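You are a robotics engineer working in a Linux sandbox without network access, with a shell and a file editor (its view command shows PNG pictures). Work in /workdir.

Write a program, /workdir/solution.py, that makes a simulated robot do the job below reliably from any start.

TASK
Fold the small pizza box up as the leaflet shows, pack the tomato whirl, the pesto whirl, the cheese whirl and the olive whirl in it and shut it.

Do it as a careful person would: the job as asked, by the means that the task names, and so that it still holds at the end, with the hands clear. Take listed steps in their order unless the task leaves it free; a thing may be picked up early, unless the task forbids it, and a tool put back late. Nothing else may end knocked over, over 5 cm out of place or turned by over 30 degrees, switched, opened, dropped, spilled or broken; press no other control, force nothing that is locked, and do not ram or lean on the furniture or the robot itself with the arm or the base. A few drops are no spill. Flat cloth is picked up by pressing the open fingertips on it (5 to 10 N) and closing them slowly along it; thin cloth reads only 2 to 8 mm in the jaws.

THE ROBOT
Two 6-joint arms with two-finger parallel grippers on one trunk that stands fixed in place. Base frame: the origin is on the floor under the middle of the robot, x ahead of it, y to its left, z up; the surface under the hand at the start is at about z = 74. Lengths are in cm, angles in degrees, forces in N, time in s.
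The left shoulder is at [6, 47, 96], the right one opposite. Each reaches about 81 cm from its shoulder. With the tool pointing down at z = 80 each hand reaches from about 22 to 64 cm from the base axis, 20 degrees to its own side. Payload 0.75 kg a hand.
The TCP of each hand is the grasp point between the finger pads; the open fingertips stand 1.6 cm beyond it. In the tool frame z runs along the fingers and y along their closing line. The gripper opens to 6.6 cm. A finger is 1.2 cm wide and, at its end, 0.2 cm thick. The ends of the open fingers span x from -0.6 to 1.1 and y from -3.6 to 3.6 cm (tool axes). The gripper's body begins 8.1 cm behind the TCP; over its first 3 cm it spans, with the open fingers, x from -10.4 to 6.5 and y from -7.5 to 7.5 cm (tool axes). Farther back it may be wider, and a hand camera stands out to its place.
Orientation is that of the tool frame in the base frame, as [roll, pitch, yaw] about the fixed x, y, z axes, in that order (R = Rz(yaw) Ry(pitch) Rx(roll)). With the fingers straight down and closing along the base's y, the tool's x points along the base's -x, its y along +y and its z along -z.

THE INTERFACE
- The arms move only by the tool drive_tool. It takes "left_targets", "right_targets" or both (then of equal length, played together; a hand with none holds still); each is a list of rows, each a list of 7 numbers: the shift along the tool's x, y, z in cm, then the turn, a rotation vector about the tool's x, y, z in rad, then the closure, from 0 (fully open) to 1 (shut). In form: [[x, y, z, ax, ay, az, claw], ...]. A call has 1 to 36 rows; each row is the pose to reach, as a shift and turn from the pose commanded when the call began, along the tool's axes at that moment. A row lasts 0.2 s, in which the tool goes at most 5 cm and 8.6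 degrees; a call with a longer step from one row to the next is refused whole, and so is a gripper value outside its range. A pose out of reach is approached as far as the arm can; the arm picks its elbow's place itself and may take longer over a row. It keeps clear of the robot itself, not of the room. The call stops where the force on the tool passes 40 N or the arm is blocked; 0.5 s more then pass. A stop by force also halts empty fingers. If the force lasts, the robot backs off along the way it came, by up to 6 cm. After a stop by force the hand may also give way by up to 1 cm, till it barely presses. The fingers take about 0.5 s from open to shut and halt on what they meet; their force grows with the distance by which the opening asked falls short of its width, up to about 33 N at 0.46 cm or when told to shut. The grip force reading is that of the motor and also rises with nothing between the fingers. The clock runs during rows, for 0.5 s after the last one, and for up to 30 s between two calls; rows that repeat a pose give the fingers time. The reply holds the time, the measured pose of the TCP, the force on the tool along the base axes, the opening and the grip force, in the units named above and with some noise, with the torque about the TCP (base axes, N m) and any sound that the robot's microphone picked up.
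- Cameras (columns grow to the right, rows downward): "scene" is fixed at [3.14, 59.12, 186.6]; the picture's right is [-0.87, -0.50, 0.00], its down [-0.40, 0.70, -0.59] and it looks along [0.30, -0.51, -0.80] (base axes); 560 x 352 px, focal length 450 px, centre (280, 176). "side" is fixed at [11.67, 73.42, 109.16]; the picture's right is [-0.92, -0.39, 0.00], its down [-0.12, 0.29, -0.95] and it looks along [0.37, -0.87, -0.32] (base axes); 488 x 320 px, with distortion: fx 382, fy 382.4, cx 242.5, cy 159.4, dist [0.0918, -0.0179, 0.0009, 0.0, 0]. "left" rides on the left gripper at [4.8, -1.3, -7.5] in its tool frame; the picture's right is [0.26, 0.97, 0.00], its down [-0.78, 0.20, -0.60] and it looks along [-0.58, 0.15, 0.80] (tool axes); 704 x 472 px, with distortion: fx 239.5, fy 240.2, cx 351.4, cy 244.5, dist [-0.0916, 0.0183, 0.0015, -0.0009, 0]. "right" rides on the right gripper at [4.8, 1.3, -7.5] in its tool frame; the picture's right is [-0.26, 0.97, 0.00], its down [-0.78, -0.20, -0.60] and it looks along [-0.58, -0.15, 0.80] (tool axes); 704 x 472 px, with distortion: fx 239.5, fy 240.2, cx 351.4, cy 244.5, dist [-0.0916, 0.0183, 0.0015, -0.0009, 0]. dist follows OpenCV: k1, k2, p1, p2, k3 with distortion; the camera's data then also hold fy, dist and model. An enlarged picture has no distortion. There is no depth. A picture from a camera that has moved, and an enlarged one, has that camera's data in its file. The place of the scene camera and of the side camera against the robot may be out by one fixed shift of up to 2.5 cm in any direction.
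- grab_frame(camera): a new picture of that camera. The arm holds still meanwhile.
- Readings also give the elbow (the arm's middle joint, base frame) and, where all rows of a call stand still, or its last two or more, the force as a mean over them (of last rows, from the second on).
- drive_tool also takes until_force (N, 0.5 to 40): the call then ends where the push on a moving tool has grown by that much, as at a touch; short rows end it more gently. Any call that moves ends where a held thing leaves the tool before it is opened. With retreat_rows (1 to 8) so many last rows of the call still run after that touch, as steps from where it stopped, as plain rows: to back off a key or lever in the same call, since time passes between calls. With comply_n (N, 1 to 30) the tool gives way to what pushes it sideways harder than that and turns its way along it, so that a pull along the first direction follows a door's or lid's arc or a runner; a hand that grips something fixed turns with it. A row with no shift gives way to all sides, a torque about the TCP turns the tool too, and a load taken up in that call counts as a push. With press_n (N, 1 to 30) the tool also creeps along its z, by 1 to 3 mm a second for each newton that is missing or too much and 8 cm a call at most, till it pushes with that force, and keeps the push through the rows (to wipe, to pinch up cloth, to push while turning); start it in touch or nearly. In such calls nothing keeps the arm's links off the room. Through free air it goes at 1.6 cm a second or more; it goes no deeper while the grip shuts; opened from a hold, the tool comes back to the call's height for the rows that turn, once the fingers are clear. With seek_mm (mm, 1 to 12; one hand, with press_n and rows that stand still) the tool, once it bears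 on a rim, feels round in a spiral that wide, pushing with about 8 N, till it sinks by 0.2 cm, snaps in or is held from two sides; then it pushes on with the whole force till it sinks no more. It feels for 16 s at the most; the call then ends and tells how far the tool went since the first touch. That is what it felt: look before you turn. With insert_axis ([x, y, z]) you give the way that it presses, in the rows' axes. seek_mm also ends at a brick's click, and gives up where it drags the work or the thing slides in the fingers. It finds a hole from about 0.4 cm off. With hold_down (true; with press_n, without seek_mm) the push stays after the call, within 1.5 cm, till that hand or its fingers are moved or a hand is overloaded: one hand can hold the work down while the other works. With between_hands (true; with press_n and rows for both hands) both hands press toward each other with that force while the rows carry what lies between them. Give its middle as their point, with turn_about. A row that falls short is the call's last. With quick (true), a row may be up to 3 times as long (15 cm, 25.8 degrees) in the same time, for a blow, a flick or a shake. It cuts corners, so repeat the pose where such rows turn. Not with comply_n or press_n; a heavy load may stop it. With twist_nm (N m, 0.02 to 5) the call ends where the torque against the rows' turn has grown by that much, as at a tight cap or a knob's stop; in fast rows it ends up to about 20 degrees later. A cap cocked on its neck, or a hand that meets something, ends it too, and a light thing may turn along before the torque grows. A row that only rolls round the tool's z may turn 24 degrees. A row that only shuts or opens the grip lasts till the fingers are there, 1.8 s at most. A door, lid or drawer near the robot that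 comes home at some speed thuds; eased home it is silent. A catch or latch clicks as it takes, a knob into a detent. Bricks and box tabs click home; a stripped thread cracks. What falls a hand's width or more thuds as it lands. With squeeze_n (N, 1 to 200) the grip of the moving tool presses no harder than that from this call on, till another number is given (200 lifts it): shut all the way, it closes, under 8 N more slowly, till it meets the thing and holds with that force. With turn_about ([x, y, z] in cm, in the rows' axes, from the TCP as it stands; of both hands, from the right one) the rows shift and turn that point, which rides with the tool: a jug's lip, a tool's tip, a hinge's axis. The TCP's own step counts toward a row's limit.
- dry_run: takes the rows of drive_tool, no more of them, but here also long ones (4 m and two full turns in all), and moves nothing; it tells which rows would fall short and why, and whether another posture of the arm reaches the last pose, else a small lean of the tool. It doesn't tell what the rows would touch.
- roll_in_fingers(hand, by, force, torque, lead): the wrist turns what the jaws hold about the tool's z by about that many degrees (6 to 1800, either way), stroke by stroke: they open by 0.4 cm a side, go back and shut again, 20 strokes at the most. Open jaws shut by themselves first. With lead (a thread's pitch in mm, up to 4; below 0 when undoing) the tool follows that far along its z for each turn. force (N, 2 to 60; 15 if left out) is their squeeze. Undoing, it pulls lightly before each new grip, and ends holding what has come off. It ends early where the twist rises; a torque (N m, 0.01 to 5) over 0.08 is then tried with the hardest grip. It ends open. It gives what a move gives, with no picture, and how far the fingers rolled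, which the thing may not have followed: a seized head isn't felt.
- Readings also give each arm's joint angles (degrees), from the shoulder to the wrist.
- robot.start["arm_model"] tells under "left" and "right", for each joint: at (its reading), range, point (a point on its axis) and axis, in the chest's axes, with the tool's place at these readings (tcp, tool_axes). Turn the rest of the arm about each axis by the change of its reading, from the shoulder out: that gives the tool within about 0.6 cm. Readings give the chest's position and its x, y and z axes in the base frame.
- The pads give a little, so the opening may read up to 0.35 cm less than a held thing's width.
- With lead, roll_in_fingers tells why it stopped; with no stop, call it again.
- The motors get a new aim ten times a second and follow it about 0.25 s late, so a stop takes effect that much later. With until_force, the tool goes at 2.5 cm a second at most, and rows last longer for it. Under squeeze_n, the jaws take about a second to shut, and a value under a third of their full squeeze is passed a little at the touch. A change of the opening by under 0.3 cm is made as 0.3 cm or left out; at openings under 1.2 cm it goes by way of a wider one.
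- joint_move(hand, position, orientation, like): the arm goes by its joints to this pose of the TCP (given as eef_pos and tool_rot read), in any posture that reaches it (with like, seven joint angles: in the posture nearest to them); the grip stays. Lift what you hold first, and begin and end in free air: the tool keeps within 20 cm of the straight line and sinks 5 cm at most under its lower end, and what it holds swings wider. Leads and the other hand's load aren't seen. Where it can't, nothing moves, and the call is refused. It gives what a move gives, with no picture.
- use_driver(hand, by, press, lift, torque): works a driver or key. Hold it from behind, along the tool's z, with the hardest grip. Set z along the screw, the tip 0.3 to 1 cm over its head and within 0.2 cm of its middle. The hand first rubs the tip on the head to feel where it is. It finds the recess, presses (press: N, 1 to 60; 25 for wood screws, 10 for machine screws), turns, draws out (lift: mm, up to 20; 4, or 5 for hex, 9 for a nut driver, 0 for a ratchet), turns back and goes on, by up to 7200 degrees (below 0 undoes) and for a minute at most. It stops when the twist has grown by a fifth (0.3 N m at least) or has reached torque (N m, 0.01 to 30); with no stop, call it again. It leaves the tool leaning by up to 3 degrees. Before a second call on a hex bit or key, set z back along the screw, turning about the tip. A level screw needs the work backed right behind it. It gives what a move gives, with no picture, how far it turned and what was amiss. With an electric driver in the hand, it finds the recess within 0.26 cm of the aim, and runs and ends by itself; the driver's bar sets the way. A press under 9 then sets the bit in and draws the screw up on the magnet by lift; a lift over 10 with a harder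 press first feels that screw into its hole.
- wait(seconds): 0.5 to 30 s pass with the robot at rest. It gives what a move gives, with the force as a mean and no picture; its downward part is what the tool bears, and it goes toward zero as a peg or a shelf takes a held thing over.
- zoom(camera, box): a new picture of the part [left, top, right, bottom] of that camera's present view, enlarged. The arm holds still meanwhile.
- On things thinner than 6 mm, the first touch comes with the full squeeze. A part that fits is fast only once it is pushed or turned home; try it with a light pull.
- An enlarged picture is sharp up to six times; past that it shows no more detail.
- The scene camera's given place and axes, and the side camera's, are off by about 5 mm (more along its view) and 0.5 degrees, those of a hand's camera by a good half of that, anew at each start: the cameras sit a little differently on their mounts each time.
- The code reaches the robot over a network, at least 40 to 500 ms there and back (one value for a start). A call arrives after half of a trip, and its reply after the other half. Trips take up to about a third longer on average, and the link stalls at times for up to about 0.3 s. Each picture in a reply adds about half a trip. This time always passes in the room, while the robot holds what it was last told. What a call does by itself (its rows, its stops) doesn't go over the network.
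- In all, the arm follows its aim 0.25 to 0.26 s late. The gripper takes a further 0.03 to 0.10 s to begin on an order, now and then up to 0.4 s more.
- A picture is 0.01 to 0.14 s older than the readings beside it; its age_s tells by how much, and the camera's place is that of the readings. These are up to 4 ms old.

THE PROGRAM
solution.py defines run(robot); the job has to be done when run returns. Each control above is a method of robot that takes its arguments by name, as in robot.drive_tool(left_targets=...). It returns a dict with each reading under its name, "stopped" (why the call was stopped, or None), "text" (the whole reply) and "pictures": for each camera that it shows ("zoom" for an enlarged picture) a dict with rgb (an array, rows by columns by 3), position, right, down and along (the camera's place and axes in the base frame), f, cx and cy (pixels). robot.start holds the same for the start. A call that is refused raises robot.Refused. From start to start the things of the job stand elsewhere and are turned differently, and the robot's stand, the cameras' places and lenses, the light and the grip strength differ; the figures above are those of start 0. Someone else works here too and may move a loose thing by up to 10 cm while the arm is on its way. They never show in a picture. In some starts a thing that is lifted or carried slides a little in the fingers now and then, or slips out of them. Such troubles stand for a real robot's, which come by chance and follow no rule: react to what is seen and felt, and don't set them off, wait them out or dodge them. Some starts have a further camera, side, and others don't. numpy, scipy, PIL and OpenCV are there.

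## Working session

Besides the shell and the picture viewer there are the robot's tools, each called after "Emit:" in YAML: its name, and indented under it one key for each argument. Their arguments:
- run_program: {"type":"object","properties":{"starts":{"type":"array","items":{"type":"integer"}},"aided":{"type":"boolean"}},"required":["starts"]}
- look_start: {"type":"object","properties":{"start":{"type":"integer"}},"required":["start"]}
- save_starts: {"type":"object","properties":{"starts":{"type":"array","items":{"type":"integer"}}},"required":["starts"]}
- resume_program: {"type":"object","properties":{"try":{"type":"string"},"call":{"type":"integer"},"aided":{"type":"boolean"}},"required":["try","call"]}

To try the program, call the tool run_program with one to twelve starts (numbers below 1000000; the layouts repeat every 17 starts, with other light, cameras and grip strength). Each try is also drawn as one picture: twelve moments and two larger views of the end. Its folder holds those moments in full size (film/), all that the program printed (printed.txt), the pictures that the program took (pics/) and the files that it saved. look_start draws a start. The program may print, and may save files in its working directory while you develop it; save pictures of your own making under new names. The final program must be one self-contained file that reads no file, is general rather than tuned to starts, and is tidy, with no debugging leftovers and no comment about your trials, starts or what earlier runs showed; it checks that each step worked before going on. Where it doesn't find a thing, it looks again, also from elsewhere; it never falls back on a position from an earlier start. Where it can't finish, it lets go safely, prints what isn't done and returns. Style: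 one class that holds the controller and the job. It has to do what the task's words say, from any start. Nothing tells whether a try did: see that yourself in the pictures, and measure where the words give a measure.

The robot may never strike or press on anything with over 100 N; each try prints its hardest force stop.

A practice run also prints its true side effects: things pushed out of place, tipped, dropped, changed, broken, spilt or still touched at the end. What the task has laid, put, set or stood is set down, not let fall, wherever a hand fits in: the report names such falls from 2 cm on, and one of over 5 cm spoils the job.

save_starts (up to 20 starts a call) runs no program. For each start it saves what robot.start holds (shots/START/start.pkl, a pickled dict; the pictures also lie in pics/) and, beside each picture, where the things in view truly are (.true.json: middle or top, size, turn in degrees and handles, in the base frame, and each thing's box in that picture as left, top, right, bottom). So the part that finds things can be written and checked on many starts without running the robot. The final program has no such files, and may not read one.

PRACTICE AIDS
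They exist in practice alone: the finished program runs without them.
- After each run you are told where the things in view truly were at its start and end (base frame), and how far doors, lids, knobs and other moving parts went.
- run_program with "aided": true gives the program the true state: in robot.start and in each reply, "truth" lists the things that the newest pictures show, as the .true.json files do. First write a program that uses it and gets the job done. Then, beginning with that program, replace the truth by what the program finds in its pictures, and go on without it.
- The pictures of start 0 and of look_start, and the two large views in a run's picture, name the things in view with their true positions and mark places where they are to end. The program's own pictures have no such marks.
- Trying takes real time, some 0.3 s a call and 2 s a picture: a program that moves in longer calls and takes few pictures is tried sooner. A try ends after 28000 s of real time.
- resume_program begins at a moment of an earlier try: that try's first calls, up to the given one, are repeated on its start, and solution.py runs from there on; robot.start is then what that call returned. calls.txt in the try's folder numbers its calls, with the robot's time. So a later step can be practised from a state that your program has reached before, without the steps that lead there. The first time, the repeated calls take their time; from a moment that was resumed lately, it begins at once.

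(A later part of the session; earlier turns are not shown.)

Emit:
run_program:
  starts: [15,6,1,13,2,12,4,5,14,10]
  aided: true

```text
start 15: the program ran to its end; ended at 1104 s after 455 calls; force stops 1, the hardest at 47 N; side effects: none; picture: runs/082_start15/film.png
truly, at the start (base frame, cm): small pizza box middle [31.0, 19.3, 74.1], turned -108.0 degrees; tomato whirl middle [56.8, -17.4, 75.5], turned -50.0 degrees; small pizza box inside top [31.1, 19.3, 74.3], turned -108.0 degrees; pesto whirl middle [62.4, -23.9, 75.5], turned 20.0 degrees; cheese whirl middle [63.4, -11.8, 75.5], turned 90.0 degrees; olive whirl middle [68.9, -18.4, 75.5], turned 160.0 degrees; small pizza box right side middle [27.7, 9.1, 74.1], turned to -0.0 degrees (shut 90.0, open 0.0); small pizza box back wall middle [41.7, 15.9, 74.1], turned to -0.0 degrees (shut 90.0, open 0.0); small pizza box right back ear middle [38.3, 5.7, 74.1], turned to 0.0 degrees (shut 90.0, open 0.0); small pizza box front wall middle [20.3, 22.7, 74.1], turned to -0.0 degrees (shut 90.0, open 0.0); small pizza box right front ear middle [17.0, 12.6, 74.1], turned to -0.0 degrees (shut 90.0, open 0.0); small pizza box left side middle [34.3, 29.5, 74.1], turned to -0.0 degrees (shut 90.0, open 0.0); small pizza box left back ear middle [44.9, 26.1, 74.1], turned to 0.0 degrees (shut 90.0, open 0.0); small pizza box wall top middle [17.5, 23.6, 74.1], turned to -0.0 degrees (shut 90.0, open 0.0); small pizza box lid middle [51.8, 12.6, 74.1], turned to 0.0 degrees (shut 90.0, open 0.0); small pizza box right lid wing middle [49.2, 3.3, 74.1], turned to 0.0 degrees (shut 90.0, open 0.0)
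truly, at the end (base frame, cm): small pizza box middle [37.8, 16.1, 74.2], turned 179.0 degrees; tomato whirl middle [57.1, -18.1, 75.5], turned -50.0 degrees; small pizza box inside top [37.8, 15.9, 74.3], turned 179.0 degrees; pesto whirl middle [62.6, -24.6, 75.5], turned 20.0 degrees; cheese whirl middle [63.6, -12.6, 75.5], turned 90.0 degrees; olive whirl middle [69.1, -19.1, 75.5], turned 160.0 degrees; small pizza box inner wall middle [38.0, 26.6, 80.5], turned to 81.5 degrees (shut 90.0, open 0.0); small pizza box wall top middle [38.0, 28.2, 78.4], turned to 1.3 degrees (shut 90.0, open 0.0); small pizza box right front ear middle [32.1, 25.0, 77.3], turned to 81.1 degrees (shut 90.0, open 0.0); small pizza box front wall middle [38.0, 26.4, 76.2], turned to 51.4 degrees (shut 90.0, open 0.0); small pizza box left front ear middle [43.9, 24.8, 77.3], turned to 81.1 degrees (shut 90.0, open 0.0); small pizza box lid flap middle [37.3, -16.1, 74.2], turned to 0.1 degrees (shut 90.0, open 0.0); small pizza box right side middle [29.1, 16.2, 76.7], turned to 77.4 degrees (shut 90.0, open 0.0); small pizza box left side middle [46.6, 16.0, 76.7], turned to 77.4 degrees (shut 90.0, open 0.0); small pizza box right lid wing middle [27.8, -6.0, 74.2], turned to 0.2 degrees (shut 90.0, open 0.0); small pizza box lid middle [37.5, -5.8, 74.1], turned to 0.0 degrees (shut 90.0, open 0.0)
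truly, parts that move: small pizza box right side turns from 90 (shut) to 0 (open) degrees: -0 at the start, -0 to 139.9 on the way, 77.4 at the end; small pizza box back wall turns from 90 (shut) to 0 (open) degrees: -0 at the start, -1.8 to 1.1 on the way, -0 at the end; small pizza box right back ear turns from 90 (shut) to 0 (open) degrees: 0 at the start, -10 to 153.1 on the way, 77.7 at the end; small pizza box front wall turns from 90 (shut) to 0 (open) degrees: -0 at the start, -0 to 90.5 on the way, 51.4 at the end; small pizza box right front ear turns from 90 (shut) to 0 (open) degrees: -0 at the start, -10.1 to 147.1 on the way, 81.1 at the end; small pizza box left side turns from 90 (shut) to 0 (open) degrees: -0 at the start, -0 to 141.7 on the way, 77.4 at the end; small pizza box left back ear turns from 90 (shut) to 0 (open) degrees: 0 at the start, -11.7 to 150.2 on the way, 78.7 at the end; small pizza box wall top turns from 90 (shut) to 0 (open) degrees: -0 at the start, -5.2 to 14.8 on the way, 1.3 at the end

start 6: the program ran to its end; ended at 1514 s after 795 calls; force stops 0; side effects: none; picture: runs/082_start6/film.png
truly, at the start (base frame, cm): small pizza box middle [41.1, 9.7, 74.1], turned 151.0 degrees; tomato whirl middle [28.7, -32.3, 75.5], turned -98.0 degrees; small pizza box inside top [41.1, 9.5, 74.3], turned 151.0 degrees; pesto whirl middle [27.5, -40.8, 75.5], turned -28.0 degrees; cheese whirl middle [37.2, -33.5, 75.5], turned 42.0 degrees; olive whirl middle [36.0, -42.0, 75.5], turned 112.0 degrees; small baking tray middle [32.4, -37.2, 74.5], turned -98.0 degrees; small pizza box back wall middle [35.7, -0.1, 74.1], turned to -0.0 degrees (shut 90.0, open 0.0); small pizza box right back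 ear middle [26.4, 5.1, 74.1], turned to 0.0 degrees (shut 90.0, open 0.0); small pizza box right lid wing middle [21.9, -5.1, 74.1], turned to 0.0 degrees (shut 90.0, open 0.0); small pizza box lid middle [30.5, -9.5, 74.1], turned to 0.0 degrees (shut 90.0, open 0.0); small pizza box left lid wing middle [38.8, -14.5, 74.1], turned to 0.0 degrees (shut 90.0, open 0.0); small pizza box left back ear middle [45.1, -5.3, 74.1], turned to 0.0 degrees (shut 90.0, open 0.0); small pizza box right side middle [31.8, 14.9, 74.1], turned to -0.0 degrees (shut 90.0, open 0.0); small pizza box lid flap middle [25.5, -18.4, 74.1], turned to 0.0 degrees (shut 90.0, open 0.0); small pizza box left side middle [50.5, 4.5, 74.1], turned to -0.0 degrees (shut 90.0, open 0.0)
truly, at the end (base frame, cm): small pizza box middle [35.6, 5.7, 74.1], turned -178.0 degrees; tomato whirl middle [33.2, 3.2, 75.4], turned -176.0 degrees; small pizza box inside top [35.6, 5.5, 74.3], turned -178.0 degrees; pesto whirl middle [40.0, 3.6, 75.4], turned -31.0 degrees; cheese whirl middle [33.5, 9.7, 75.4], turned 49.0 degrees; olive whirl middle [40.2, 10.2, 75.4], turned 117.0 degrees; small baking tray middle [32.4, -37.2, 74.5], turned -98.0 degrees; small pizza box wall top middle [35.3, 14.1, 79.3], turned to 84.5 degrees (shut 90.0, open 0.0); small pizza box front wall middle [35.3, 14.4, 76.7], turned to 89.5 degrees (shut 90.0, open 0.0); small pizza box inner wall middle [35.3, 13.7, 76.8], turned to 94.6 degrees (shut 90.0, open 0.0); small pizza box right front ear middle [30.1, 13.9, 76.7], turned to 89.6 degrees (shut 90.0, open 0.0); small pizza box left front ear middle [40.5, 14.2, 76.7], turned to 89.6 degrees (shut 90.0, open 0.0); small pizza box lid flap middle [35.3, 13.2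, 76.5], turned to 86.0 degrees (shut 90.0, open 0.0); small pizza box back wall middle [35.8, -3.0, 76.7], turned to 88.2 degrees (shut 90.0, open 0.0); small pizza box right back ear middle [30.5, -2.7, 76.7], turned to 91.9 degrees (shut 90.0, open 0.0); small pizza box left back ear middle [41.1, -2.3, 76.7], turned to 92.0 degrees (shut 90.0, open 0.0)
truly, parts that move: small pizza box back wall turns from 90 (shut) to 0 (open) degrees: -0 at the start, -0.9 to 90.6 on the way, 88.2 at the end; small pizza box right back ear turns from 90 (shut) to 0 (open) degrees: 0 at the start, -5.1 to 172 on the way, 91.9 at the end; small pizza box right lid wing turns from 90 (shut) to 0 (open) degrees: 0 at the start, -0.3 to 172 on the way, 89.7 at the end; small pizza box lid turns from 90 (shut) to 0 (open) degrees: 0 at the start, -0.7 to 93.9 on the way, 93.9 at the end; small pizza box left lid wing turns from 90 (shut) to 0 (open) degrees: 0 at the start, 0 to 172 on the way, 92.4 at the end; small pizza box left back ear turns from 90 (shut) to 0 (open) degrees: 0 at the start, -8.4 to 172 on the way, 92 at the end; small pizza box right side turns from 90 (shut) to 0 (open) degrees: -0 at the start, -0 to 137 on the way, 89.6 at the end; small pizza box lid flap turns from 90 (shut) to 0 (open) degrees: 0 at the start, 0 to 126.5 on the way, 86 at the end

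start 1: the program ran to its end; ended at 802 s after 337 calls; force stops 3, the hardest at 46 N; side effects: none; picture: runs/082_start1/film.png
truly, at the start (base frame, cm): small pizza box middle [41.1, 13.0, 74.1], turned 175.0 degrees; tomato whirl middle [48.4, -27.9, 75.5], turned -99.0 degrees; small pizza box inside top [41.0, 12.9, 74.3], turned 175.0 degrees; pesto whirl middle [47.1, -36.4, 75.5], turned -29.0 degrees; cheese whirl middle [56.9, -29.2, 75.5], turned 41.0 degrees; olive whirl middle [55.6, -37.7, 75.5], turned 111.0 degrees; small pizza box right back ear middle [29.5, 2.7, 74.1], turned to 0.0 degrees (shut 90.0, open 0.0); small pizza box lid flap middle [38.5, -19.0, 74.1], turned to 0.0 degrees (shut 90.0, open 0.0); small pizza box right lid wing middle [29.6, -8.4, 74.1], turned to 0.0 degrees (shut 90.0, open 0.0); small pizza box back wall middle [40.2, 1.9, 74.1], turned to -0.0 degrees (shut 90.0, open 0.0); small pizza box lid middle [39.3, -8.8, 74.1], turned to 0.0 degrees (shut 90.0, open 0.0); small pizza box right side middle [30.4, 13.9, 74.1], turned to -0.0 degrees (shut 90.0, open 0.0); small baking tray middle [52.0, -32.8, 74.5], turned -99.0 degrees; small pizza box left back ear middle [50.8, 1.1, 74.1], turned to 0.0 degrees (shut 90.0, open 0.0); small pizza box left lid wing middle [49.0, -9.9, 74.1], turned to 0.0 degrees (shut 90.0, open 0.0); small pizza box right front ear middle [31.3, 25.1, 74.1], turned to -0.0 degrees (shut 90.0, open 0.0)
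truly, at the end (base frame, cm): small pizza box middle [36.8, 16.5, 74.1], turned 179.0 degrees; tomato whirl middle [48.4, -27.9, 75.5], turned -99.0 degrees; small pizza box inside top [36.8, 16.4, 74.3], turned 179.0 degrees; pesto whirl middle [47.1, -36.4, 75.5], turned -29.0 degrees; cheese whirl middle [56.9, -29.2, 75.5], turned 41.0 degrees; olive whirl middle [55.6, -37.7, 75.5], turned 111.0 degrees; small pizza box inner wall middle [37.0, 33.2, 76.0], turned to 12.7 degrees (shut 90.0, open 0.0); small pizza box right front ear middle [31.2, 25.3, 77.1], turned to 82.1 degrees (shut 90.0, open 0.0); small pizza box wall top middle [36.9, 30.6, 75.1], turned to -1.5 degrees (shut 90.0, open 0.0); small pizza box front wall middle [36.9, 27.7, 74.6], turned to 9.7 degrees (shut 90.0, open 0.0); small pizza box left front ear middle [42.5, 25.3, 77.1], turned to 80.5 degrees (shut 90.0, open 0.0); small pizza box right side middle [28.2, 16.6, 76.7], turned to 80.5 degrees (shut 90.0, open 0.0); small pizza box lid flap middle [36.4, -15.6, 74.2], turned to 0.2 degrees (shut 90.0, open 0.0); small pizza box left side middle [45.3, 16.4, 76.7], turned to 81.5 degrees (shut 90.0, open 0.0); small baking tray middle [52.0, -32.8, 74.5], turned -99.0 degrees; small pizza box right lid wing middle [26.8, -5.6, 74.2], turned to 0.1 degrees (shut 90.0, open 0.0)
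truly, parts that move: small pizza box right back ear turns from 90 (shut) to 0 (open) degrees: 0 at the start, -11.7 to 151.6 on the way, 77.6 at the end; small pizza box lid flap turns from 90 (shut) to 0 (open) degrees: 0 at the start, 0 to 0.2 on the way, 0.2 at the end; small pizza box right lid wing turns from 90 (shut) to 0 (open) degrees: 0 at the start, 0 to 0.1 on the way, 0.1 at the end; small pizza box back wall turns from 90 (shut) to 0 (open) degrees: -0 at the start, -0.4 to 1.4 on the way, 0.1 at the end; small pizza box lid turns from 90 (shut) to 0 (open) degrees: 0 at the start, -0.1 to 1.1 on the way, -0.1 at the end; small pizza box right side turns from 90 (shut) to 0 (open) degrees: -0 at the start, -0 to 141.1 on the way, 80.5 at the end; small pizza box left back ear turns from 90 (shut) to 0 (open) degrees: 0 at the start, -14.5 to 151.9 on the way, 83.5 at the end; small pizza box left lid wing turns from 90 (shut) to 0 (open) degrees: 0 at the start, 0 to 0.3 on the way, 0.3 at the end

start 13: the program ran to its end; ended at 899 s after 438 calls; force stops 7, the hardest at 42 N; side effects: none; picture: runs/082_start13/film.png
truly, at the start (base frame, cm): small pizza box middle [33.2, 10.9, 74.1], turned -160.0 degrees; tomato whirl middle [32.8, -33.2, 75.5], turned -116.0 degrees; small pizza box inside top [33.2, 10.8, 74.3], turned -160.0 degrees; pesto whirl middle [28.9, -40.9, 75.5], turned -46.0 degrees; cheese whirl middle [40.5, -37.0, 75.5], turned 24.0 degrees; olive whirl middle [36.6, -44.7, 75.5], turned 94.0 degrees; small pizza box right back ear middle [26.9, -3.2, 74.1], turned to 0.0 degrees (shut 90.0, open 0.0); small pizza box back wall middle [37.0, 0.4, 74.1], turned to -0.0 degrees (shut 90.0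, open 0.0); small pizza box right side middle [23.1, 7.3, 74.1], turned to 0.0 degrees (shut 90.0, open 0.0); small pizza box right lid wing middle [31.5, -13.3, 74.1], turned to 0.0 degrees (shut 90.0, open 0.0); small pizza box lid middle [40.6, -9.7, 74.1], turned to 0.0 degrees (shut 90.0, open 0.0); small pizza box left back ear middle [47.0, 4.0, 74.1], turned to 0.0 degrees (shut 90.0, open 0.0); small pizza box left side middle [43.3, 14.5, 74.1], turned to -0.0 degrees (shut 90.0, open 0.0); small pizza box right front ear middle [19.3, 17.9, 74.1], turned to -0.0 degrees (shut 90.0, open 0.0); small baking tray middle [34.7, -38.9, 74.5], turned -116.0 degrees; small pizza box left lid wing middle [49.8, -6.8, 74.1], turned to 0.0 degrees (shut 90.0, open 0.0)
truly, at the end (base frame, cm): small pizza box middle [37.9, 18.7, 74.2], turned 179.0 degrees; tomato whirl middle [32.8, -33.2, 75.5], turned -116.0 degrees; small pizza box inside top [37.9, 18.5, 74.3], turned 179.0 degrees; pesto whirl middle [28.9, -40.9, 75.5], turned -46.0 degrees; cheese whirl middle [40.5, -37.0, 75.5], turned 24.0 degrees; olive whirl middle [36.6, -44.7, 75.5], turned 94.0 degrees; small pizza box wall top middle [38.1, 27.0, 79.4], turned to 70.3 degrees (shut 90.0, open 0.0); small pizza box front wall middle [38.2, 27.3, 76.7], turned to 89.6 degrees (shut 90.0, open 0.0); small pizza box inner wall middle [38.1, 26.6, 77.0], turned to 106.5 degrees (shut 90.0, open 0.0); small pizza box left front ear middle [43.4, 26.9, 76.8], turned to 89.6 degrees (shut 90.0, open 0.0); small pizza box right side middle [29.7, 18.9, 76.7], turned to 88.3 degrees (shut 90.0, open 0.0); small baking tray middle [34.7, -38.9, 74.5], turned -116.0 degrees; small pizza box lid flap middle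 [37.1, -13.5, 74.2], turned to 0.2 degrees (shut 90.0, open 0.0); small pizza box left side middle [46.2, 18.5, 76.7], turned to 88.3 degrees (shut 90.0, open 0.0); small pizza box right back ear middle [32.3, 10.1, 76.8], turned to 81.8 degrees (shut 90.0, open 0.0); small pizza box left back ear middle [43.1, 9.8, 76.8], turned to 82.6 degrees (shut 90.0, open 0.0)
truly, parts that move: small pizza box right back ear turns from 90 (shut) to 0 (open) degrees: 0 at the start, -11.7 to 150.7 on the way, 81.8 at the end; small pizza box back wall turns from 90 (shut) to 0 (open) degrees: -0 at the start, -0.2 to 1.8 on the way, -0 at the end; small pizza box right side turns from 90 (shut) to 0 (open) degrees: 0 at the start, 0 to 140.7 on the way, 88.3 at the end; small pizza box right lid wing turns from 90 (shut) to 0 (open) degrees: 0 at the start, 0 to 0.5 on the way, 0.4 at the end; small pizza box lid turns from 90 (shut) to 0 (open) degrees: 0 at the start, -0.1 to 0.3 on the way, 0 at the end; small pizza box left back ear turns from 90 (shut) to 0 (open) degrees: 0 at the start, -18 to 152.9 on the way, 82.6 at the end; small pizza box left side turns from 90 (shut) to 0 (open) degrees: -0 at the start, -0 to 143.8 on the way, 88.3 at the end; small pizza box right front ear turns from 90 (shut) to 0 (open) degrees: -0 at the start, -11.7 to 152.7 on the way, 89.6 at the end

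start 2: the program ran to its end; ended at 1305 s after 537 calls; force stops 2, the hardest at 40 N; side effects: none; picture: runs/082_start2/film.png
truly, at the start (base frame, cm): small pizza box middle [53.0, 21.6, 74.1], turned 158.0 degrees; tomato whirl middle [44.3, -30.4, 75.5], turned -121.0 degrees; small pizza box inside top [52.9, 21.5, 74.3], turned 158.0 degrees; pesto whirl middle [39.8, -37.8, 75.5], turned -51.0 degrees; cheese whirl middle [51.6, -34.8, 75.5], turned 19.0 degrees; olive whirl middle [47.2, -42.2, 75.5], turned 89.0 degrees; small baking tray middle [45.7, -36.3, 74.5], turned -121.0 degrees; small pizza box right lid wing middle [35.5, 4.8, 74.1], turned to 0.0 degrees (shut 90.0, open 0.0); small pizza box right back ear middle [38.8, 15.4, 74.1], turned to 0.0 degrees (shut 90.0, open 0.0); small pizza box lid middle [44.6, 1.4, 74.1], turned to 0.0 degrees (shut 90.0, open 0.0); small pizza box lid flap middle [40.7, -8.1, 74.1], turned to 0.0 degrees (shut 90.0, open 0.0); small pizza box back wall middle [48.7, 11.3, 74.1], turned to -0.0 degrees (shut 90.0, open 0.0); small pizza box left lid wing middle [53.4, -2.6, 74.1], turned to 0.0 degrees (shut 90.0, open 0.0); small pizza box right side middle [43.1, 25.7, 74.1], turned to -0.0 degrees (shut 90.0, open 0.0); small pizza box left back ear middle [58.6, 7.2, 74.1], turned to 0.0 degrees (shut 90.0, open 0.0)
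truly, at the end (base frame, cm): small pizza box middle [38.1, 20.6, 74.2], turned -179.0 degrees; tomato whirl middle [44.3, -30.4, 75.5], turned -121.0 degrees; small pizza box inside top [38.1, 20.5, 74.3], turned -179.0 degrees; pesto whirl middle [39.8, -37.8, 75.5], turned -51.0 degrees; cheese whirl middle [51.6, -34.8, 75.5], turned 19.0 degrees; olive whirl middle [47.2, -42.2, 75.5], turned 89.0 degrees; small pizza box inner wall middle [37.7, 34.8, 77.8], turned to 80.7 degrees (shut 90.0, open 0.0); small pizza box right front ear middle [31.9, 29.2, 77.3], turned to 82.1 degrees (shut 90.0, open 0.0); small pizza box wall top middle [37.8, 34.7, 75.2], turned to 2.2 degrees (shut 90.0, open 0.0); small pizza box left front ear middle [43.8, 29.6, 77.3], turned to 80.4 degrees (shut 90.0, open 0.0); small pizza box front wall middle [37.8, 31.8, 74.6], turned to 10.8 degrees (shut 90.0, open 0.0); small pizza box right side middle [29.3, 20.4, 76.6], turned to 75.6 degrees (shut 90.0, open 0.0); small pizza box left side middle [46.8, 20.8, 76.7], turned to 76.9 degrees (shut 90.0, open 0.0); small baking tray middle [45.7, -36.3, 74.5], turned -121.0 degrees; small pizza box lid flap middle [38.8, -11.5, 74.2], turned to 0.2 degrees (shut 90.0, open 0.0); small pizza box right back ear middle [32.2, 11.6, 77.3], turned to 77.7 degrees (shut 90.0, open 0.0)
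truly, parts that move: small pizza box right lid wing turns from 90 (shut) to 0 (open) degrees: 0 at the start, 0 to 1.1 on the way, 0.8 at the end; small pizza box right back ear turns from 90 (shut) to 0 (open) degrees: 0 at the start, -3.2 to 150.4 on the way, 77.7 at the end; small pizza box lid turns from 90 (shut) to 0 (open) degrees: 0 at the start, 0 to 0.5 on the way, 0.1 at the end; small pizza box lid flap turns from 90 (shut) to 0 (open) degrees: 0 at the start, 0 to 0.2 on the way, 0.2 at the end; small pizza box back wall turns from 90 (shut) to 0 (open) degrees: -0 at the start, -0.7 to 4 on the way, -0.1 at the end; small pizza box left lid wing turns from 90 (shut) to 0 (open) degrees: 0 at the start, 0 to 0.4 on the way, 0.4 at the end; small pizza box right side turns from 90 (shut) to 0 (open) degrees: -0 at the start, -0 to 136.4 on the way, 75.6 at the end; small pizza box left back ear turns from 90 (shut) to 0 (open) degrees: 0 at the start, -2.6 to 151.2 on the way, 77.7 at the end

start 12: the program ran to its end; ended at 2219 s after 1117 calls; force stops 24, the hardest at 45 N; side effects: none; picture: runs/082_start12/film.png
truly, at the start (base frame, cm): small pizza box middle [49.4, 20.4, 74.1], turned 172.0 degrees; tomato whirl middle [40.5, -30.3, 75.5], turned -88.0 degrees; small pizza box inside top [49.4, 20.2, 74.3], turned 172.0 degrees; pesto whirl middle [40.7, -38.9, 75.5], turned -18.0 degrees; cheese whirl middle [49.1, -30.0, 75.5], turned 52.0 degrees; olive whirl middle [49.3, -38.6, 75.5], turned 122.0 degrees; small pizza box right lid wing middle [36.6, -0.2, 74.1], turned to 0.0 degrees (shut 90.0, open 0.0); small pizza box right back ear middle [37.2, 10.9, 74.1], turned to 0.0 degrees (shut 90.0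, open 0.0); small pizza box lid middle [46.2, -1.3, 74.1], turned to 0.0 degrees (shut 90.0, open 0.0); small pizza box back wall middle [47.8, 9.2, 74.1], turned to -0.0 degrees (shut 90.0, open 0.0); small baking tray middle [44.9, -34.4, 74.5], turned -88.0 degrees; small pizza box lid flap middle [44.7, -11.5, 74.1], turned to 0.0 degrees (shut 90.0, open 0.0); small pizza box right side middle [38.8, 21.9, 74.1], turned to -0.0 degrees (shut 90.0, open 0.0); small pizza box left lid wing middle [55.7, -3.1, 74.1], turned to 0.0 degrees (shut 90.0, open 0.0); small pizza box left back ear middle [58.4, 7.7, 74.1], turned to 0.0 degrees (shut 90.0, open 0.0); small pizza box left side middle [60.0, 18.8, 74.1], turned to -0.0 degrees (shut 90.0, open 0.0)
truly, at the end (base frame, cm): small pizza box middle [39.3, 14.4, 74.2], turned -179.0 degrees; tomato whirl middle [40.5, -30.3, 75.5], turned -88.0 degrees; small pizza box inside top [39.3, 14.2, 74.3], turned -179.0 degrees; pesto whirl middle [40.7, -38.9, 75.5], turned -18.0 degrees; cheese whirl middle [49.1, -30.0, 75.5], turned 52.0 degrees; olive whirl middle [49.3, -38.6, 75.5], turned 122.0 degrees; small pizza box wall top middle [39.2, 22.8, 79.3], turned to 84.8 degrees (shut 90.0, open 0.0); small pizza box right front ear middle [33.9, 22.7, 76.8], turned to 89.6 degrees (shut 90.0, open 0.0); small pizza box front wall middle [39.1, 23.1, 76.7], turned to 89.5 degrees (shut 90.0, open 0.0); small pizza box inner wall middle [39.2, 22.4, 76.8], turned to 94.4 degrees (shut 90.0, open 0.0); small pizza box left front ear middle [44.4, 22.8, 76.8], turned to 89.6 degrees (shut 90.0, open 0.0); small pizza box lid flap middle [39.8, -17.7, 74.2], turned to 1.0 degrees (shut 90.0, open 0.0); small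 baking tray middle [44.9, -34.4, 74.5], turned -88.0 degrees; small pizza box right side middle [31.1, 14.3, 76.7], turned to 88.9 degrees (shut 90.0, open 0.0); small pizza box right lid wing middle [30.5, -8.0, 75.6], turned to 45.0 degrees (shut 90.0, open 0.0); small pizza box lid middle [39.6, -7.5, 74.1], turned to 0.0 degrees (shut 90.0, open 0.0)
truly, parts that move: small pizza box right lid wing turns from 90 (shut) to 0 (open) degrees: 0 at the start, -6.5 to 140.4 on the way, 45 at the end; small pizza box right back ear turns from 90 (shut) to 0 (open) degrees: 0 at the start, -8.5 to 172 on the way, 93 at the end; small pizza box lid turns from 90 (shut) to 0 (open) degrees: 0 at the start, -0.3 to 0.5 on the way, 0 at the end; small pizza box back wall turns from 90 (shut) to 0 (open) degrees: -0 at the start, -0.5 to 2.8 on the way, -0 at the end; small pizza box lid flap turns from 90 (shut) to 0 (open) degrees: 0 at the start, 0 to 1.2 on the way, 1 at the end; small pizza box right side turns from 90 (shut) to 0 (open) degrees: -0 at the start, -0 to 138.7 on the way, 88.9 at the end; small pizza box left lid wing turns from 90 (shut) to 0 (open) degrees: 0 at the start, 0 to 1.3 on the way, 0.6 at the end; small pizza box left back ear turns from 90 (shut) to 0 (open) degrees: 0 at the start, -12 to 172 on the way, 91.3 at the end

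start 4: the program ran to its end; ended at 1433 s after 723 calls; force stops 3, the hardest at 43 N; side effects: none; picture: runs/082_start4/film.png
truly, at the start (base frame, cm): small pizza box middle [46.3, 12.1, 74.1], turned -178.0 degrees; tomato whirl middle [33.9, -38.1, 75.5], turned -92.0 degrees; small pizza box inside top [46.3, 12.0, 74.3], turned -178.0 degrees; pesto whirl middle [33.6, -46.7, 75.5], turned -22.0 degrees; cheese whirl middle [42.5, -38.4, 75.5], turned 48.0 degrees; olive whirl middle [42.2, -47.0, 75.5], turned 118.0 degrees; small pizza box right back ear middle [35.9, 0.6, 74.1], turned to 0.0 degrees (shut 90.0, open 0.0); small baking tray middle [38.1, -42.5, 74.5], turned -92.0 degrees; small pizza box right lid wing middle [37.3, -10.4, 74.1], turned to 0.0 degrees (shut 90.0, open 0.0); small pizza box right side middle [35.6, 11.8, 74.1], turned to -0.0 degrees (shut 90.0, open 0.0); small pizza box back wall middle [46.6, 0.9, 74.1], turned to -0.0 degrees (shut 90.0, open 0.0); small pizza box lid middle [47.0, -9.8, 74.1], turned to 0.0 degrees (shut 90.0, open 0.0); small pizza box lid flap middle [47.3, -20.0, 74.1], turned to 0.0 degrees (shut 90.0, open 0.0); small pizza box right front ear middle [35.2, 23.0, 74.1], turned to -0.0 degrees (shut 90.0, open 0.0); small pizza box left back ear middle [57.3, 1.3, 74.1], turned to 0.0 degrees (shut 90.0, open 0.0); small pizza box left lid wing middle [56.6, -9.8, 74.1], turned to 0.0 degrees (shut 90.0, open 0.0)
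truly, at the end (base frame, cm): small pizza box middle [33.9, 5.6, 74.1], turned -179.0 degrees; tomato whirl middle [31.6, 3.5, 75.4], turned -94.0 degrees; small pizza box inside top [33.9, 5.4, 74.3], turned -179.0 degrees; pesto whirl middle [37.9, 3.2, 75.4], turned -25.0 degrees; cheese whirl middle [31.7, 9.3, 75.4], turned 49.0 degrees; olive whirl middle [38.3, 9.7, 75.4], turned 118.0 degrees; small pizza box wall top middle [33.8, 14.0, 79.3], turned to 86.1 degrees (shut 90.0, open 0.0); small baking tray middle [38.1, -42.6, 74.5], turned -92.0 degrees; small pizza box front wall middle [33.8, 14.3, 76.7], turned to 89.5 degrees (shut 90.0, open 0.0); small pizza box inner wall middle [33.8, 13.6, 76.8], turned to 93.0 degrees (shut 90.0, open 0.0); small pizza box right front ear middle [28.6, 13.9, 76.7], turned to 89.6 degrees (shut 90.0, open 0.0); small pizza box left front ear middle [39.1, 14.0, 76.7], turned to 89.6 degrees (shut 90.0, open 0.0); small pizza box lid flap middle [33.8, 13.1, 76.7], turned to 86.2 degrees (shut 90.0, open 0.0); small pizza box back wall middle [34.0, -3.1, 76.7], turned to 88.0 degrees (shut 90.0, open 0.0); small pizza box right back ear middle [28.7, -2.6, 76.7], turned to 92.5 degrees (shut 90.0, open 0.0); small pizza box left back ear middle [39.3, -2.5, 76.7], turned to 92.6 degrees (shut 90.0, open 0.0)
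truly, parts that move: small pizza box right back ear turns from 90 (shut) to 0 (open) degrees: 0 at the start, -9.1 to 172 on the way, 92.5 at the end; small pizza box right lid wing turns from 90 (shut) to 0 (open) degrees: 0 at the start, 0 to 172 on the way, 89.7 at the end; small pizza box right side turns from 90 (shut) to 0 (open) degrees: -0 at the start, -0 to 139.5 on the way, 89.6 at the end; small pizza box back wall turns from 90 (shut) to 0 (open) degrees: -0 at the start, -0.9 to 90.7 on the way, 88 at the end; small pizza box lid turns from 90 (shut) to 0 (open) degrees: 0 at the start, -1.1 to 93.6 on the way, 93.6 at the end; small pizza box lid flap turns from 90 (shut) to 0 (open) degrees: 0 at the start, 0 to 123.9 on the way, 86.2 at the end; small pizza box right front ear turns from 90 (shut) to 0 (open) degrees: -0 at the start, -9.2 to 152 on the way, 89.6 at the end; small pizza box left back ear turns from 90 (shut) to 0 (open) degrees: 0 at the start, -20.5 to 172 on the way, 92.6 at the end

start 5: the program ran to its end; ended at 1743 s after 827 calls; force stops 2, the hardest at 40 N; side effects: none; picture: runs/082_start5/film.png
truly, at the start (base frame, cm): small pizza box middle [44.0, 12.7, 74.1], turned 172.0 degrees; tomato whirl middle [37.1, -33.6, 75.5], turned -115.0 degrees; small pizza box inside top [44.0, 12.5, 74.3], turned 172.0 degrees; pesto whirl middle [33.4, -41.4, 75.5], turned -45.0 degrees; cheese whirl middle [44.9, -37.2, 75.5], turned 25.0 degrees; olive whirl middle [41.2, -45.0, 75.5], turned 95.0 degrees; small baking tray middle [39.2, -39.3, 74.5], turned -115.0 degrees; small pizza box right back ear middle [31.9, 3.1, 74.1], turned to 0.0 degrees (shut 90.0, open 0.0); small pizza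 box right lid wing middle [31.3, -8.0, 74.1], turned to 0.0 degrees (shut 90.0, open 0.0); small pizza box lid flap middle [39.4, -19.2, 74.1], turned to 0.0 degrees (shut 90.0, open 0.0); small pizza box right side middle [33.4, 14.2, 74.1], turned to -0.0 degrees (shut 90.0, open 0.0); small pizza box back wall middle [42.4, 1.6, 74.1], turned to -0.0 degrees (shut 90.0, open 0.0); small pizza box lid middle [40.9, -9.0, 74.1], turned to 0.0 degrees (shut 90.0, open 0.0); small pizza box right front ear middle [35.1, 25.3, 74.1], turned to -0.0 degrees (shut 90.0, open 0.0); small pizza box left back ear middle [53.0, 0.1, 74.1], turned to 0.0 degrees (shut 90.0, open 0.0); small pizza box left lid wing middle [50.4, -10.7, 74.1], turned to 0.0 degrees (shut 90.0, open 0.0)
truly, at the end (base frame, cm): small pizza box middle [38.7, 14.0, 74.2], turned -179.0 degrees; tomato whirl middle [37.1, -33.6, 75.5], turned -115.0 degrees; small pizza box inside top [38.7, 13.9, 74.3], turned -179.0 degrees; pesto whirl middle [33.4, -41.4, 75.5], turned -45.0 degrees; cheese whirl middle [44.9, -37.2, 75.5], turned 25.0 degrees; olive whirl middle [41.2, -45.0, 75.5], turned 95.0 degrees; small pizza box wall top middle [38.5, 22.4, 79.3], turned to 86.0 degrees (shut 90.0, open 0.0); small pizza box right front ear middle [33.2, 22.3, 76.8], turned to 89.6 degrees (shut 90.0, open 0.0); small pizza box front wall middle [38.5, 22.7, 76.7], turned to 89.4 degrees (shut 90.0, open 0.0); small pizza box inner wall middle [38.5, 22.0, 76.8], turned to 93.2 degrees (shut 90.0, open 0.0); small pizza box left front ear middle [43.8, 22.5, 76.8], turned to 89.6 degrees (shut 90.0, open 0.0); small pizza box lid flap middle [39.3, -18.1, 74.2], turned to 0.5 degrees (shut 90.0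, open 0.0); small baking tray middle [39.2, -39.3, 74.5], turned -115.0 degrees; small pizza box right lid wing middle [31.6, -8.4, 76.1], turned to 94.1 degrees (shut 90.0, open 0.0); small pizza box right side middle [30.5, 13.9, 76.7], turned to 89.0 degrees (shut 90.0, open 0.0); small pizza box lid middle [39.1, -7.9, 74.1], turned to 0.0 degrees (shut 90.0, open 0.0)
truly, parts that move: small pizza box right back ear turns from 90 (shut) to 0 (open) degrees: 0 at the start, -5.6 to 172 on the way, 96.6 at the end; small pizza box right lid wing turns from 90 (shut) to 0 (open) degrees: 0 at the start, 0 to 172 on the way, 94.1 at the end; small pizza box lid flap turns from 90 (shut) to 0 (open) degrees: 0 at the start, 0 to 0.5 on the way, 0.5 at the end; small pizza box right side turns from 90 (shut) to 0 (open) degrees: -0 at the start, -0 to 137.5 on the way, 89 at the end; small pizza box back wall turns from 90 (shut) to 0 (open) degrees: -0 at the start, -0.8 to 1.6 on the way, -0 at the end; small pizza box lid turns from 90 (shut) to 0 (open) degrees: 0 at the start, 0 to 2.4 on the way, 0 at the end; small pizza box right front ear turns from 90 (shut) to 0 (open) degrees: -0 at the start, -5.6 to 151.3 on the way, 89.6 at the end; small pizza box left back ear turns from 90 (shut) to 0 (open) degrees: 0 at the start, -9.8 to 172 on the way, 94 at the end

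start 14: the program ran to its end; ended at 991 s after 506 calls; force stops 0; side effects: none; picture: runs/082_start14/film.png
truly, at the start (base frame, cm): small pizza box middle [33.1, 11.2, 74.1], turned 161.0 degrees; tomato whirl middle [28.0, -39.0, 75.5], turned -93.0 degrees; small pizza box inside top [33.1, 11.1, 74.3], turned 161.0 degrees; pesto whirl middle [27.6, -47.5, 75.5], turned -23.0 degrees; cheese whirl middle [36.6, -39.4, 75.5], turned 47.0 degrees; olive whirl middle [36.2, -48.0, 75.5], turned 117.0 degrees; small baking tray middle [32.1, -43.5, 74.5], turned -93.0 degrees; small pizza box back wall middle [29.5, 0.6, 74.1], turned to -0.0 degrees (shut 90.0, open 0.0); small pizza box lid middle [26.0, -9.5, 74.1], turned to 0.0 degrees (shut 90.0, open 0.0); small pizza box right back ear middle [19.4, 4.2, 74.1], turned to 0.0 degrees (shut 90.0, open 0.0); small pizza box left back ear middle [39.6, -2.8, 74.1], turned to 0.0 degrees (shut 90.0, open 0.0); small pizza box right lid wing middle [16.7, -6.6, 74.1], turned to 0.0 degrees (shut 90.0, open 0.0); small pizza box left lid wing middle [35.0, -12.9, 74.1], turned to 0.0 degrees (shut 90.0, open 0.0); small pizza box right side middle [23.0, 14.7, 74.1], turned to -0.0 degrees (shut 90.0, open 0.0); small pizza box left side middle [43.3, 7.8, 74.1], turned to -0.0 degrees (shut 90.0, open 0.0); small pizza box lid flap middle [22.7, -19.2, 74.1], turned to 0.0 degrees (shut 90.0, open 0.0)
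truly, at the end (base frame, cm): small pizza box middle [35.4, 19.5, 74.2], turned 179.0 degrees; tomato whirl middle [28.0, -39.0, 75.5], turned -93.0 degrees; small pizza box inside top [35.4, 19.3, 74.3], turned 179.0 degrees; pesto whirl middle [27.6, -47.5, 75.5], turned -23.0 degrees; cheese whirl middle [36.6, -39.4, 75.5], turned 47.0 degrees; olive whirl middle [36.2, -48.0, 75.5], turned 117.0 degrees; small pizza box right front ear middle [29.2, 28.4, 77.5], turned to 81.4 degrees (shut 90.0, open 0.0); small pizza box inner wall middle [35.6, 36.3, 75.7], turned to 8.2 degrees (shut 90.0, open 0.0); small pizza box left front ear middle [41.3, 28.3, 77.2], turned to 79.6 degrees (shut 90.0, open 0.0); small pizza box wall top middle [35.6, 33.6, 74.9], turned to 1.7 degrees (shut 90.0, open 0.0); small pizza box front wall middle [35.5, 30.7, 74.5], turned to 7.8 degrees (shut 90.0, open 0.0); small pizza box right side middle [26.3, 19.6, 76.6], turned to 69.7 degrees (shut 90.0, open 0.0); small pizza box left side middle [44.0, 19.4, 76.7], turned to 80.1 degrees (shut 90.0, open 0.0); small baking tray middle [32.1, -43.5, 74.5], turned -93.0 degrees; small pizza box lid flap middle [34.9, -12.7, 74.2], turned to 0.2 degrees (shut 90.0, open 0.0); small pizza box right back ear middle [28.9, 11.0, 77.5], turned to 85.1 degrees (shut 90.0, open 0.0)
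truly, parts that move: small pizza box back wall turns from 90 (shut) to 0 (open) degrees: -0 at the start, -1.8 to 5 on the way, -0.2 at the end; small pizza box lid turns from 90 (shut) to 0 (open) degrees: 0 at the start, 0 to 3.9 on the way, 0.1 at the end; small pizza box right back ear turns from 90 (shut) to 0 (open) degrees: 0 at the start, -0.9 to 153.7 on the way, 85.1 at the end; small pizza box left back ear turns from 90 (shut) to 0 (open) degrees: 0 at the start, -16.1 to 154 on the way, 79.5 at the end; small pizza box right lid wing turns from 90 (shut) to 0 (open) degrees: 0 at the start, 0 to 0.3 on the way, 0.3 at the end; small pizza box left lid wing turns from 90 (shut) to 0 (open) degrees: 0 at the start, 0 to 0.3 on the way, 0.2 at the end; small pizza box right side turns from 90 (shut) to 0 (open) degrees: -0 at the start, -0 to 129.8 on the way, 69.7 at the end; small pizza box left side turns from 90 (shut) to 0 (open) degrees: -0 at the start, -0 to 142.2 on the way, 80.1 at the end

start 10: the program ran to its end; ended at 900 s after 439 calls; force stops 1, the hardest at 40 N; side effects: none; picture: runs/082_start10/film.png
truly, at the start (base frame, cm): small pizza box middle [35.1, 14.5, 74.1], turned -177.0 degrees; tomato whirl middle [45.2, -30.1, 75.5], turned -96.0 degrees; small pizza box inside top [35.2, 14.4, 74.3], turned -177.0 degrees; pesto whirl middle [44.3, -38.6, 75.5], turned -26.0 degrees; cheese whirl middle [53.8, -31.0, 75.5], turned 44.0 degrees; olive whirl middle [52.9, -39.5, 75.5], turned 114.0 degrees; green collar middle [41.0, -82.0, 75.1], turned 0.0 degrees; small pizza box right back ear middle [25.1, 2.8, 74.1], turned to 0.0 degrees (shut 90.0, open 0.0); small pizza box back wall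 middle [35.7, 3.3, 74.1], turned to -0.0 degrees (shut 90.0, open 0.0); teat middle [44.0, -92.0, 76.1], turned -90.0 degrees; small pizza box right lid wing middle [26.7, -8.2, 74.1], turned to 0.0 degrees (shut 90.0, open 0.0); small pizza box lid middle [36.3, -7.4, 74.1], turned to 0.0 degrees (shut 90.0, open 0.0); small pizza box right side middle [24.4, 13.9, 74.1], turned to -0.0 degrees (shut 90.0, open 0.0); green teat cover middle [52.0, -81.0, 76.3], turned 0.0 degrees; small pizza box left back ear middle [46.4, 3.9, 74.1], turned to 0.0 degrees (shut 90.0, open 0.0); small pizza box left lid wing middle [46.0, -7.2, 74.1], turned to 0.0 degrees (shut 90.0, open 0.0)
truly, at the end (base frame, cm): small pizza box middle [36.9, 18.5, 74.2], turned -179.0 degrees; tomato whirl middle [45.2, -30.1, 75.5], turned -96.0 degrees; small pizza box inside top [36.9, 18.3, 74.3], turned -179.0 degrees; pesto whirl middle [44.3, -38.6, 75.5], turned -26.0 degrees; cheese whirl middle [53.8, -31.0, 75.5], turned 44.0 degrees; olive whirl middle [52.9, -39.5, 75.5], turned 114.0 degrees; small pizza box inner wall middle [36.7, 28.0, 79.9], turned to 69.7 degrees (shut 90.0, open 0.0); small pizza box wall top middle [36.6, 30.3, 78.5], turned to 34.8 degrees (shut 90.0, open 0.0); small pizza box right front ear middle [30.8, 27.0, 77.3], turned to 83.6 degrees (shut 90.0, open 0.0); small pizza box front wall middle [36.6, 28.7, 76.2], turned to 52.0 degrees (shut 90.0, open 0.0); small pizza box left front ear middle [42.4, 27.4, 77.1], turned to 81.0 degrees (shut 90.0, open 0.0); small pizza box right side middle [28.2, 18.3, 76.7], turned to 77.7 degrees (shut 90.0, open 0.0); small pizza box lid flap middle [37.5, -13.7, 74.2], turned to 0.6 degrees (shut 90.0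, open 0.0); small pizza box left side middle [45.4, 18.7, 76.7], turned to 81.0 degrees (shut 90.0, open 0.0); small baking tray middle [49.1, -34.8, 74.5], turned -96.0 degrees; small pizza box right back ear middle [31.0, 9.2, 77.2], turned to 72.5 degrees (shut 90.0, open 0.0)
truly, parts that move: small pizza box right back ear turns from 90 (shut) to 0 (open) degrees: 0 at the start, -9.6 to 153 on the way, 72.5 at the end; small pizza box back wall turns from 90 (shut) to 0 (open) degrees: -0 at the start, -1.8 to 2.2 on the way, -0 at the end; small pizza box right lid wing turns from 90 (shut) to 0 (open) degrees: 0 at the start, 0 to 0.8 on the way, 0.8 at the end; small pizza box lid turns from 90 (shut) to 0 (open) degrees: 0 at the start, 0 to 1.1 on the way, 0 at the end; small pizza box right side turns from 90 (shut) to 0 (open) degrees: -0 at the start, -0 to 139.1 on the way, 77.7 at the end; small pizza box left back ear turns from 90 (shut) to 0 (open) degrees: 0 at the start, -19.1 to 152.6 on the way, 68 at the end; small pizza box left lid wing turns from 90 (shut) to 0 (open) degrees: 0 at the start, 0 to 0.7 on the way, 0.7 at the end; small pizza box lid flap turns from 90 (shut) to 0 (open) degrees: 0 at the start, -0.1 to 0.6 on the way, 0.6 at the end
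```

```bash
cd /workdir; for d in runs/082*/; do echo $d $(grep -E '^==' $d/log.txt | sed -E 's/== ([0-9]+) [^:]*: (ok|FAILED) t=([0-9]+).*/\1:\2@\3/' | sed 's/:ok//' | tr '\n' ' '); grep -E '^Trying' $d/log.txt | cut -c11-120 | uniq -c; done
```

```text
runs/082_start1/ 0@6 1@314 2@388 3@459 4@549 5:FAILED@802
      1 roll the front wall in: the right hand was stopped.
      1 roll the front wall in: the tabs aren't in their slots.
      2 roll the front wall in: the left hand was stopped.
runs/082_start10/ 0@9 1@298 2@379 3@433 4@516 5:FAILED@900
      4 roll the front wall in: the tabs aren't in their slots.
runs/082_start12/ 0@6 1@387 2@473 3@541 4@626 5@981 6@1024 7:FAILED@2219
      2 roll the front wall in: the tabs aren't in their slots.
      1 roll the front wall in: the left hand was stopped.
      2 fold the wings: the left wing doesn't stay up.
      2 fold the wings: the right wing doesn't stay up.
runs/082_start13/ 0@7 1@386 2@470 3@539 4@623 5:FAILED@898
      4 roll the front wall in: the tabs aren't in their slots.
runs/082_start14/ 0@6 1@348 2@427 3@465 4@544 5:FAILED@991
      1 roll the front wall in: the tabs aren't in their slots.
      3 roll the front wall in: the box isn't where it was expected.
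runs/082_start15/ 0@12 1@436 2@513 3@591 4@688 5:FAILED@1104
      1 roll the front wall in: the left hand was stopped.
      3 roll the front wall in: the tabs aren't in their slots.
runs/082_start2/ 0@8 1@630 2@724 3@801 4@902 5:FAILED@1305
      1 fold up the sides: the right side doesn't stay up.
      1 roll the front wall in: the box isn't where it was expected.
      2 roll the front wall in: the tabs aren't in their slots.
      1 roll the front wall in: the box isn't where it was expected.
runs/082_start4/ 0@5 1@330 2@394 3@492 4@576 5@741 6@785 7@1085 8@1143 9@1196 10@1361 11@1428
      1 raise the front wall: the left hand was stopped.
      1 roll the front wall in: the tabs aren't in their slots.
runs/082_start5/ 0@5 1@343 2@422 3@499 4@581 5@658 6@703 7:FAILED@1743
      1 fold the wings: the right hand is held back.
      3 fold the wings: the left wing doesn't stay up.
runs/082_start6/ 0@6 1@336 2@414 3@453 4@533 5@694 6@738 7@1154 8@1204 9@1275 10@1442 11@1508
      1 roll the front wall in: the tabs aren't in their slots.
      1 fold the wings: the right wing doesn't stay up.
```

```bash
cd /workdir && for n in 1 2 14; do echo START $n; awk '/== 2/{f=1} /== 3|Trying to raise/{if(f)exit} f' runs/082_start$n/log.txt | grep -v '!!' | cut -c1-150 | head -32; done
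```

```text
START 1
== 2 fold in the front ears: ok t=388 | rs=78 lbe=-1 rfe=83 ls=79 lfe=81 @=37.3,16.3,179
SAVED s2 at call 169
  170 bring [ 37.7  16.8 179.1] -> [ 38.  14. 180.]
 172 look l ok 82/161  box 37.8,16.8,179 e(0.5,0.5,0) 
   174 pull l at 8.9,-2.2,2.5 e 0.0,-0.2,-0.0 w3.5/3.5 g0 F2,-3,6 | 
   175 pull l at 8.8,-2.2,2.4 e -0.1,-0.2,-0.1 w0.2/0.0 g15 F-3,4,5 | rs=89 @=36.7,16.4,179
   176 pull l at 9.0,-1.9,2.6 e 0.1,0.1,0.1 w0.2/0.0 g14 F-7,9,4 | @=36.7,13.3,180 tilt1
   177 pull l at 9.2,-1.8,12.1 e 0.3,0.2,0.1 w6.6/6.6 g0 F-1,1,-8 | rs=80 @=36.7,13.3,180
 179 look l ok 84/161  box 37.3,13.8,180 e(0.6,0.5,0) 
 181 look l ok 53/112 [53, 51, 47, 38, 30, 22, 19, 30] box 37.3,13.7,181 e(0.6,0.4,1) fr=-0/0 to=-0/-0 in=-0/-0
 183 look r ok 53/152  box 37.3,13.8,180 e(0.6,0.5,0) 
   185 pin r at -0.2,4.1,1.5 e -0.2,-0.4,1.2 w6.6/6.6 g0 F13,18,22 | @=36.8,13.5,180
   187 curl_strip l at -0.3,-16.3,0.6 e -0.3,-0.0,0.2 w6.6/6.6 g1 F-15,21,10 | @=36.8,13.4,180
   188 curl_strip l at -0.3,-14.5,4.5 e -0.3,0.1,0.3 w6.6/6.6 g1 F-3,15,3 | to=11 in=40
   189 curl_strip l at -0.2,-17.1,8.4 e -0.2,-0.0,0.1 w6.6/6.6 g0 F-1,0,-9 | to=0 in=16
 191 look l ok 42/88 [38, 42, 40, 26, 19] box 37.3,13.9,180 e(0.5,0.5,0) fr=0/0 to=1/-0 in=14/16
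   195 raise_strip l at -0.2,-5.2,9.6 e -0.2,-0.3,0.1 w6.6/6.6 g1 F-8,9,2 | rfe=86 fr=76 to=10 in=35 lfe=86
   196 raise_strip l at -0.1,-14.5,14.7 e -0.1,-0.1,0.2 w6.6/6.6 g0 F0,-1,-8 | rfe=83 fr=35 to=1 in=18 lfe=81
 198 look l ok 42/94 [18, 18, 41, 42, 42] box 37.3,13.9,180 e(0.5,0.5,0) fr=36/35 to=3/1 in=15/18
   199 stand_front r at -0.1,4.4,11.0 e 0.1,0.1,-0.5 w6.6/6.6 g0 F-1,-3,-8 | @=36.8,13.3,180
START 2
== 2 fold in the front ears: ok t=724 | rw=1 rbe=-1 rs=75 lbe=-1 rfe=83 ls=77 lfe=81 @=37.6,16.2,179
SAVED s2 at call 308
  309 bring [ 37.6  16.3 178.8] -> [ 39.  14. 180.]
 311 look l ok 73/161  box 37.7,16.2,179 e(0.1,0.0,-0) 
   314 pull l at 9.1,-2.1,2.5 e 0.1,-0.1,-0.0 w3.5/3.5 g0 F0,-1,4 | 
   315 pull l at 9.0,-2.2,2.4 e 0.0,-0.2,-0.1 w0.3/0.0 g10 F4,-3,8 | rs=84 @=36.8,16.2,180
   316 pull l at 9.1,-1.9,2.6 e 0.0,0.1,0.1 w0.2/0.0 g11 F-8,10,2 | rs=89 @=37.9,13.7,181 tilt1
   317 pull l at 9.1,-1.9,12.1 e 0.0,0.1,0.1 w6.6/6.6 g0 F-0,1,-8 | rs=76 @=37.9,13.7,181
 319 look l ok 69/158  box 38.1,13.9,181 e(0.2,0.2,-0) 
 321 look l ok 61/126 [61, 56, 53, 40, 30, 18, 17, 27] box 38.2,13.7,181 e(0.3,0.0,-0) fr=-0/0 to=-0/-0 in=-0/-0
 323 look r ok 57/144  box 38.1,13.7,181 e(0.2,0.0,-0) 
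   326 pin r at -0.1,4.3,0.6 e -0.1,-0.2,0.3 w6.6/6.6 g0 F7,14,15 | @=38.0,13.8,181
   329 curl_strip l at -0.0,-16.0,0.5 e -0.0,0.2,0.2 w6.6/6.6 g1 F-11,16,8 | @=38.0,13.7,181
   330 curl_strip l at 0.0,-14.2,4.3 e 0.0,0.4,0.1 w6.6/6.6 g1 F-1,10,-4 | to=17 in=35 @=38.0,13.6,181
   331 curl_strip l at -0.1,-17.0,8.6 e -0.1,0.1,0.2 w6.6/6.6 g0 F-2,1,-8 | to=3 in=15
 333 look l ok 46/95 [42, 46, 44, 33, 23] box 38.2,13.6,181 e(0.2,-0.0,-0) fr=0/0 to=2/3 in=16/15
   336 raise_strip l at -0.1,-5.1,9.6 e -0.1,-0.2,0.1 w6.6/6.6 g1 F-10,8,2 | rfe=86 ls=75 fr=78 to=12 lfe=86 in=29
   337 raise_strip l at 0.1,-14.4,14.7 e 0.1,-0.0,0.1 w6.6/6.6 g0 F-2,0,-8 | rfe=83 fr=36 to=4 lfe=81 in=15
 339 look l ok 48/109 [18, 18, 41, 48, 47] box 38.2,13.6,181 e(0.2,-0.0,-0) fr=35/36 to=4/4 in=17/15
   340 stand_front r at 0.1,4.3,10.1 e 0.1,-0.1,-0.4 w6.6/6.6 g0 F-2,-3,-8 | 
START 14
== 2 fold in the front ears: ok t=427 | ba=-1 li=1 rbe=-1 lbe=-2 rs=69 ls=78 fr=1 lfe=81 rfe=82 @=37.1,16.2,180
SAVED s2 at call 233
 235 look l ok 64/127 [64, 61, 56, 44, 34, 19, 17, 31] box 37.0,16.3,180 e(-0.1,0.1,0) fr=-0/1 to=-0/0 in=-0/0
 237 look r ok 66/147  box 37.0,16.4,180 e(-0.1,0.2,-0) 
   239 pin r at 0.1,4.3,0.5 e 0.1,-0.2,0.2 w6.6/6.6 g0 F9,15,17 | @=37.2,16.3,180
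   243 curl_strip l at -0.1,-16.2,0.6 e -0.1,0.0,0.2 w6.6/6.6 g0 F-10,18,12 | @=37.2,16.2,180
   244 curl_strip l at 0.0,-13.9,4.2 e 0.0,0.7,-0.0 w6.6/6.6 g0 F-2,7,-7 | fr=6 to=16 in=30 @=37.3,16.1,180
   245 curl_strip l at -0.1,-17.2,8.4 e -0.1,-0.1,0.1 w6.6/6.6 g0 F-1,-0,-8 | fr=0 to=3 in=12
 247 look l ok 48/98 [45, 48, 46, 36, 20] box 37.1,16.3,179 e(-0.2,0.2,-1) fr=-0/0 to=1/3 in=14/12
   250 raise_strip l at -0.0,-5.1,9.6 e -0.0,-0.2,0.1 w6.6/6.6 g0 F-9,9,1 | ls=76 fr=81 to=11 lfe=87 in=22 rfe=86
   251 raise_strip l at 0.0,-14.5,14.7 e 0.0,-0.1,0.2 w6.6/6.6 g0 F-1,0,-7 | fr=37 to=4 lfe=81 in=12 rfe=82
 253 look l ok 46/106 [20, 20, 44, 46, 46] box 37.1,16.4,179 e(-0.2,0.3,-1) fr=35/37 to=4/4 in=16/12
   254 stand_front r at 0.0,4.4,10.1 e 0.0,-0.1,-0.3 w6.6/6.6 g0 F4,6,-6 | 
```

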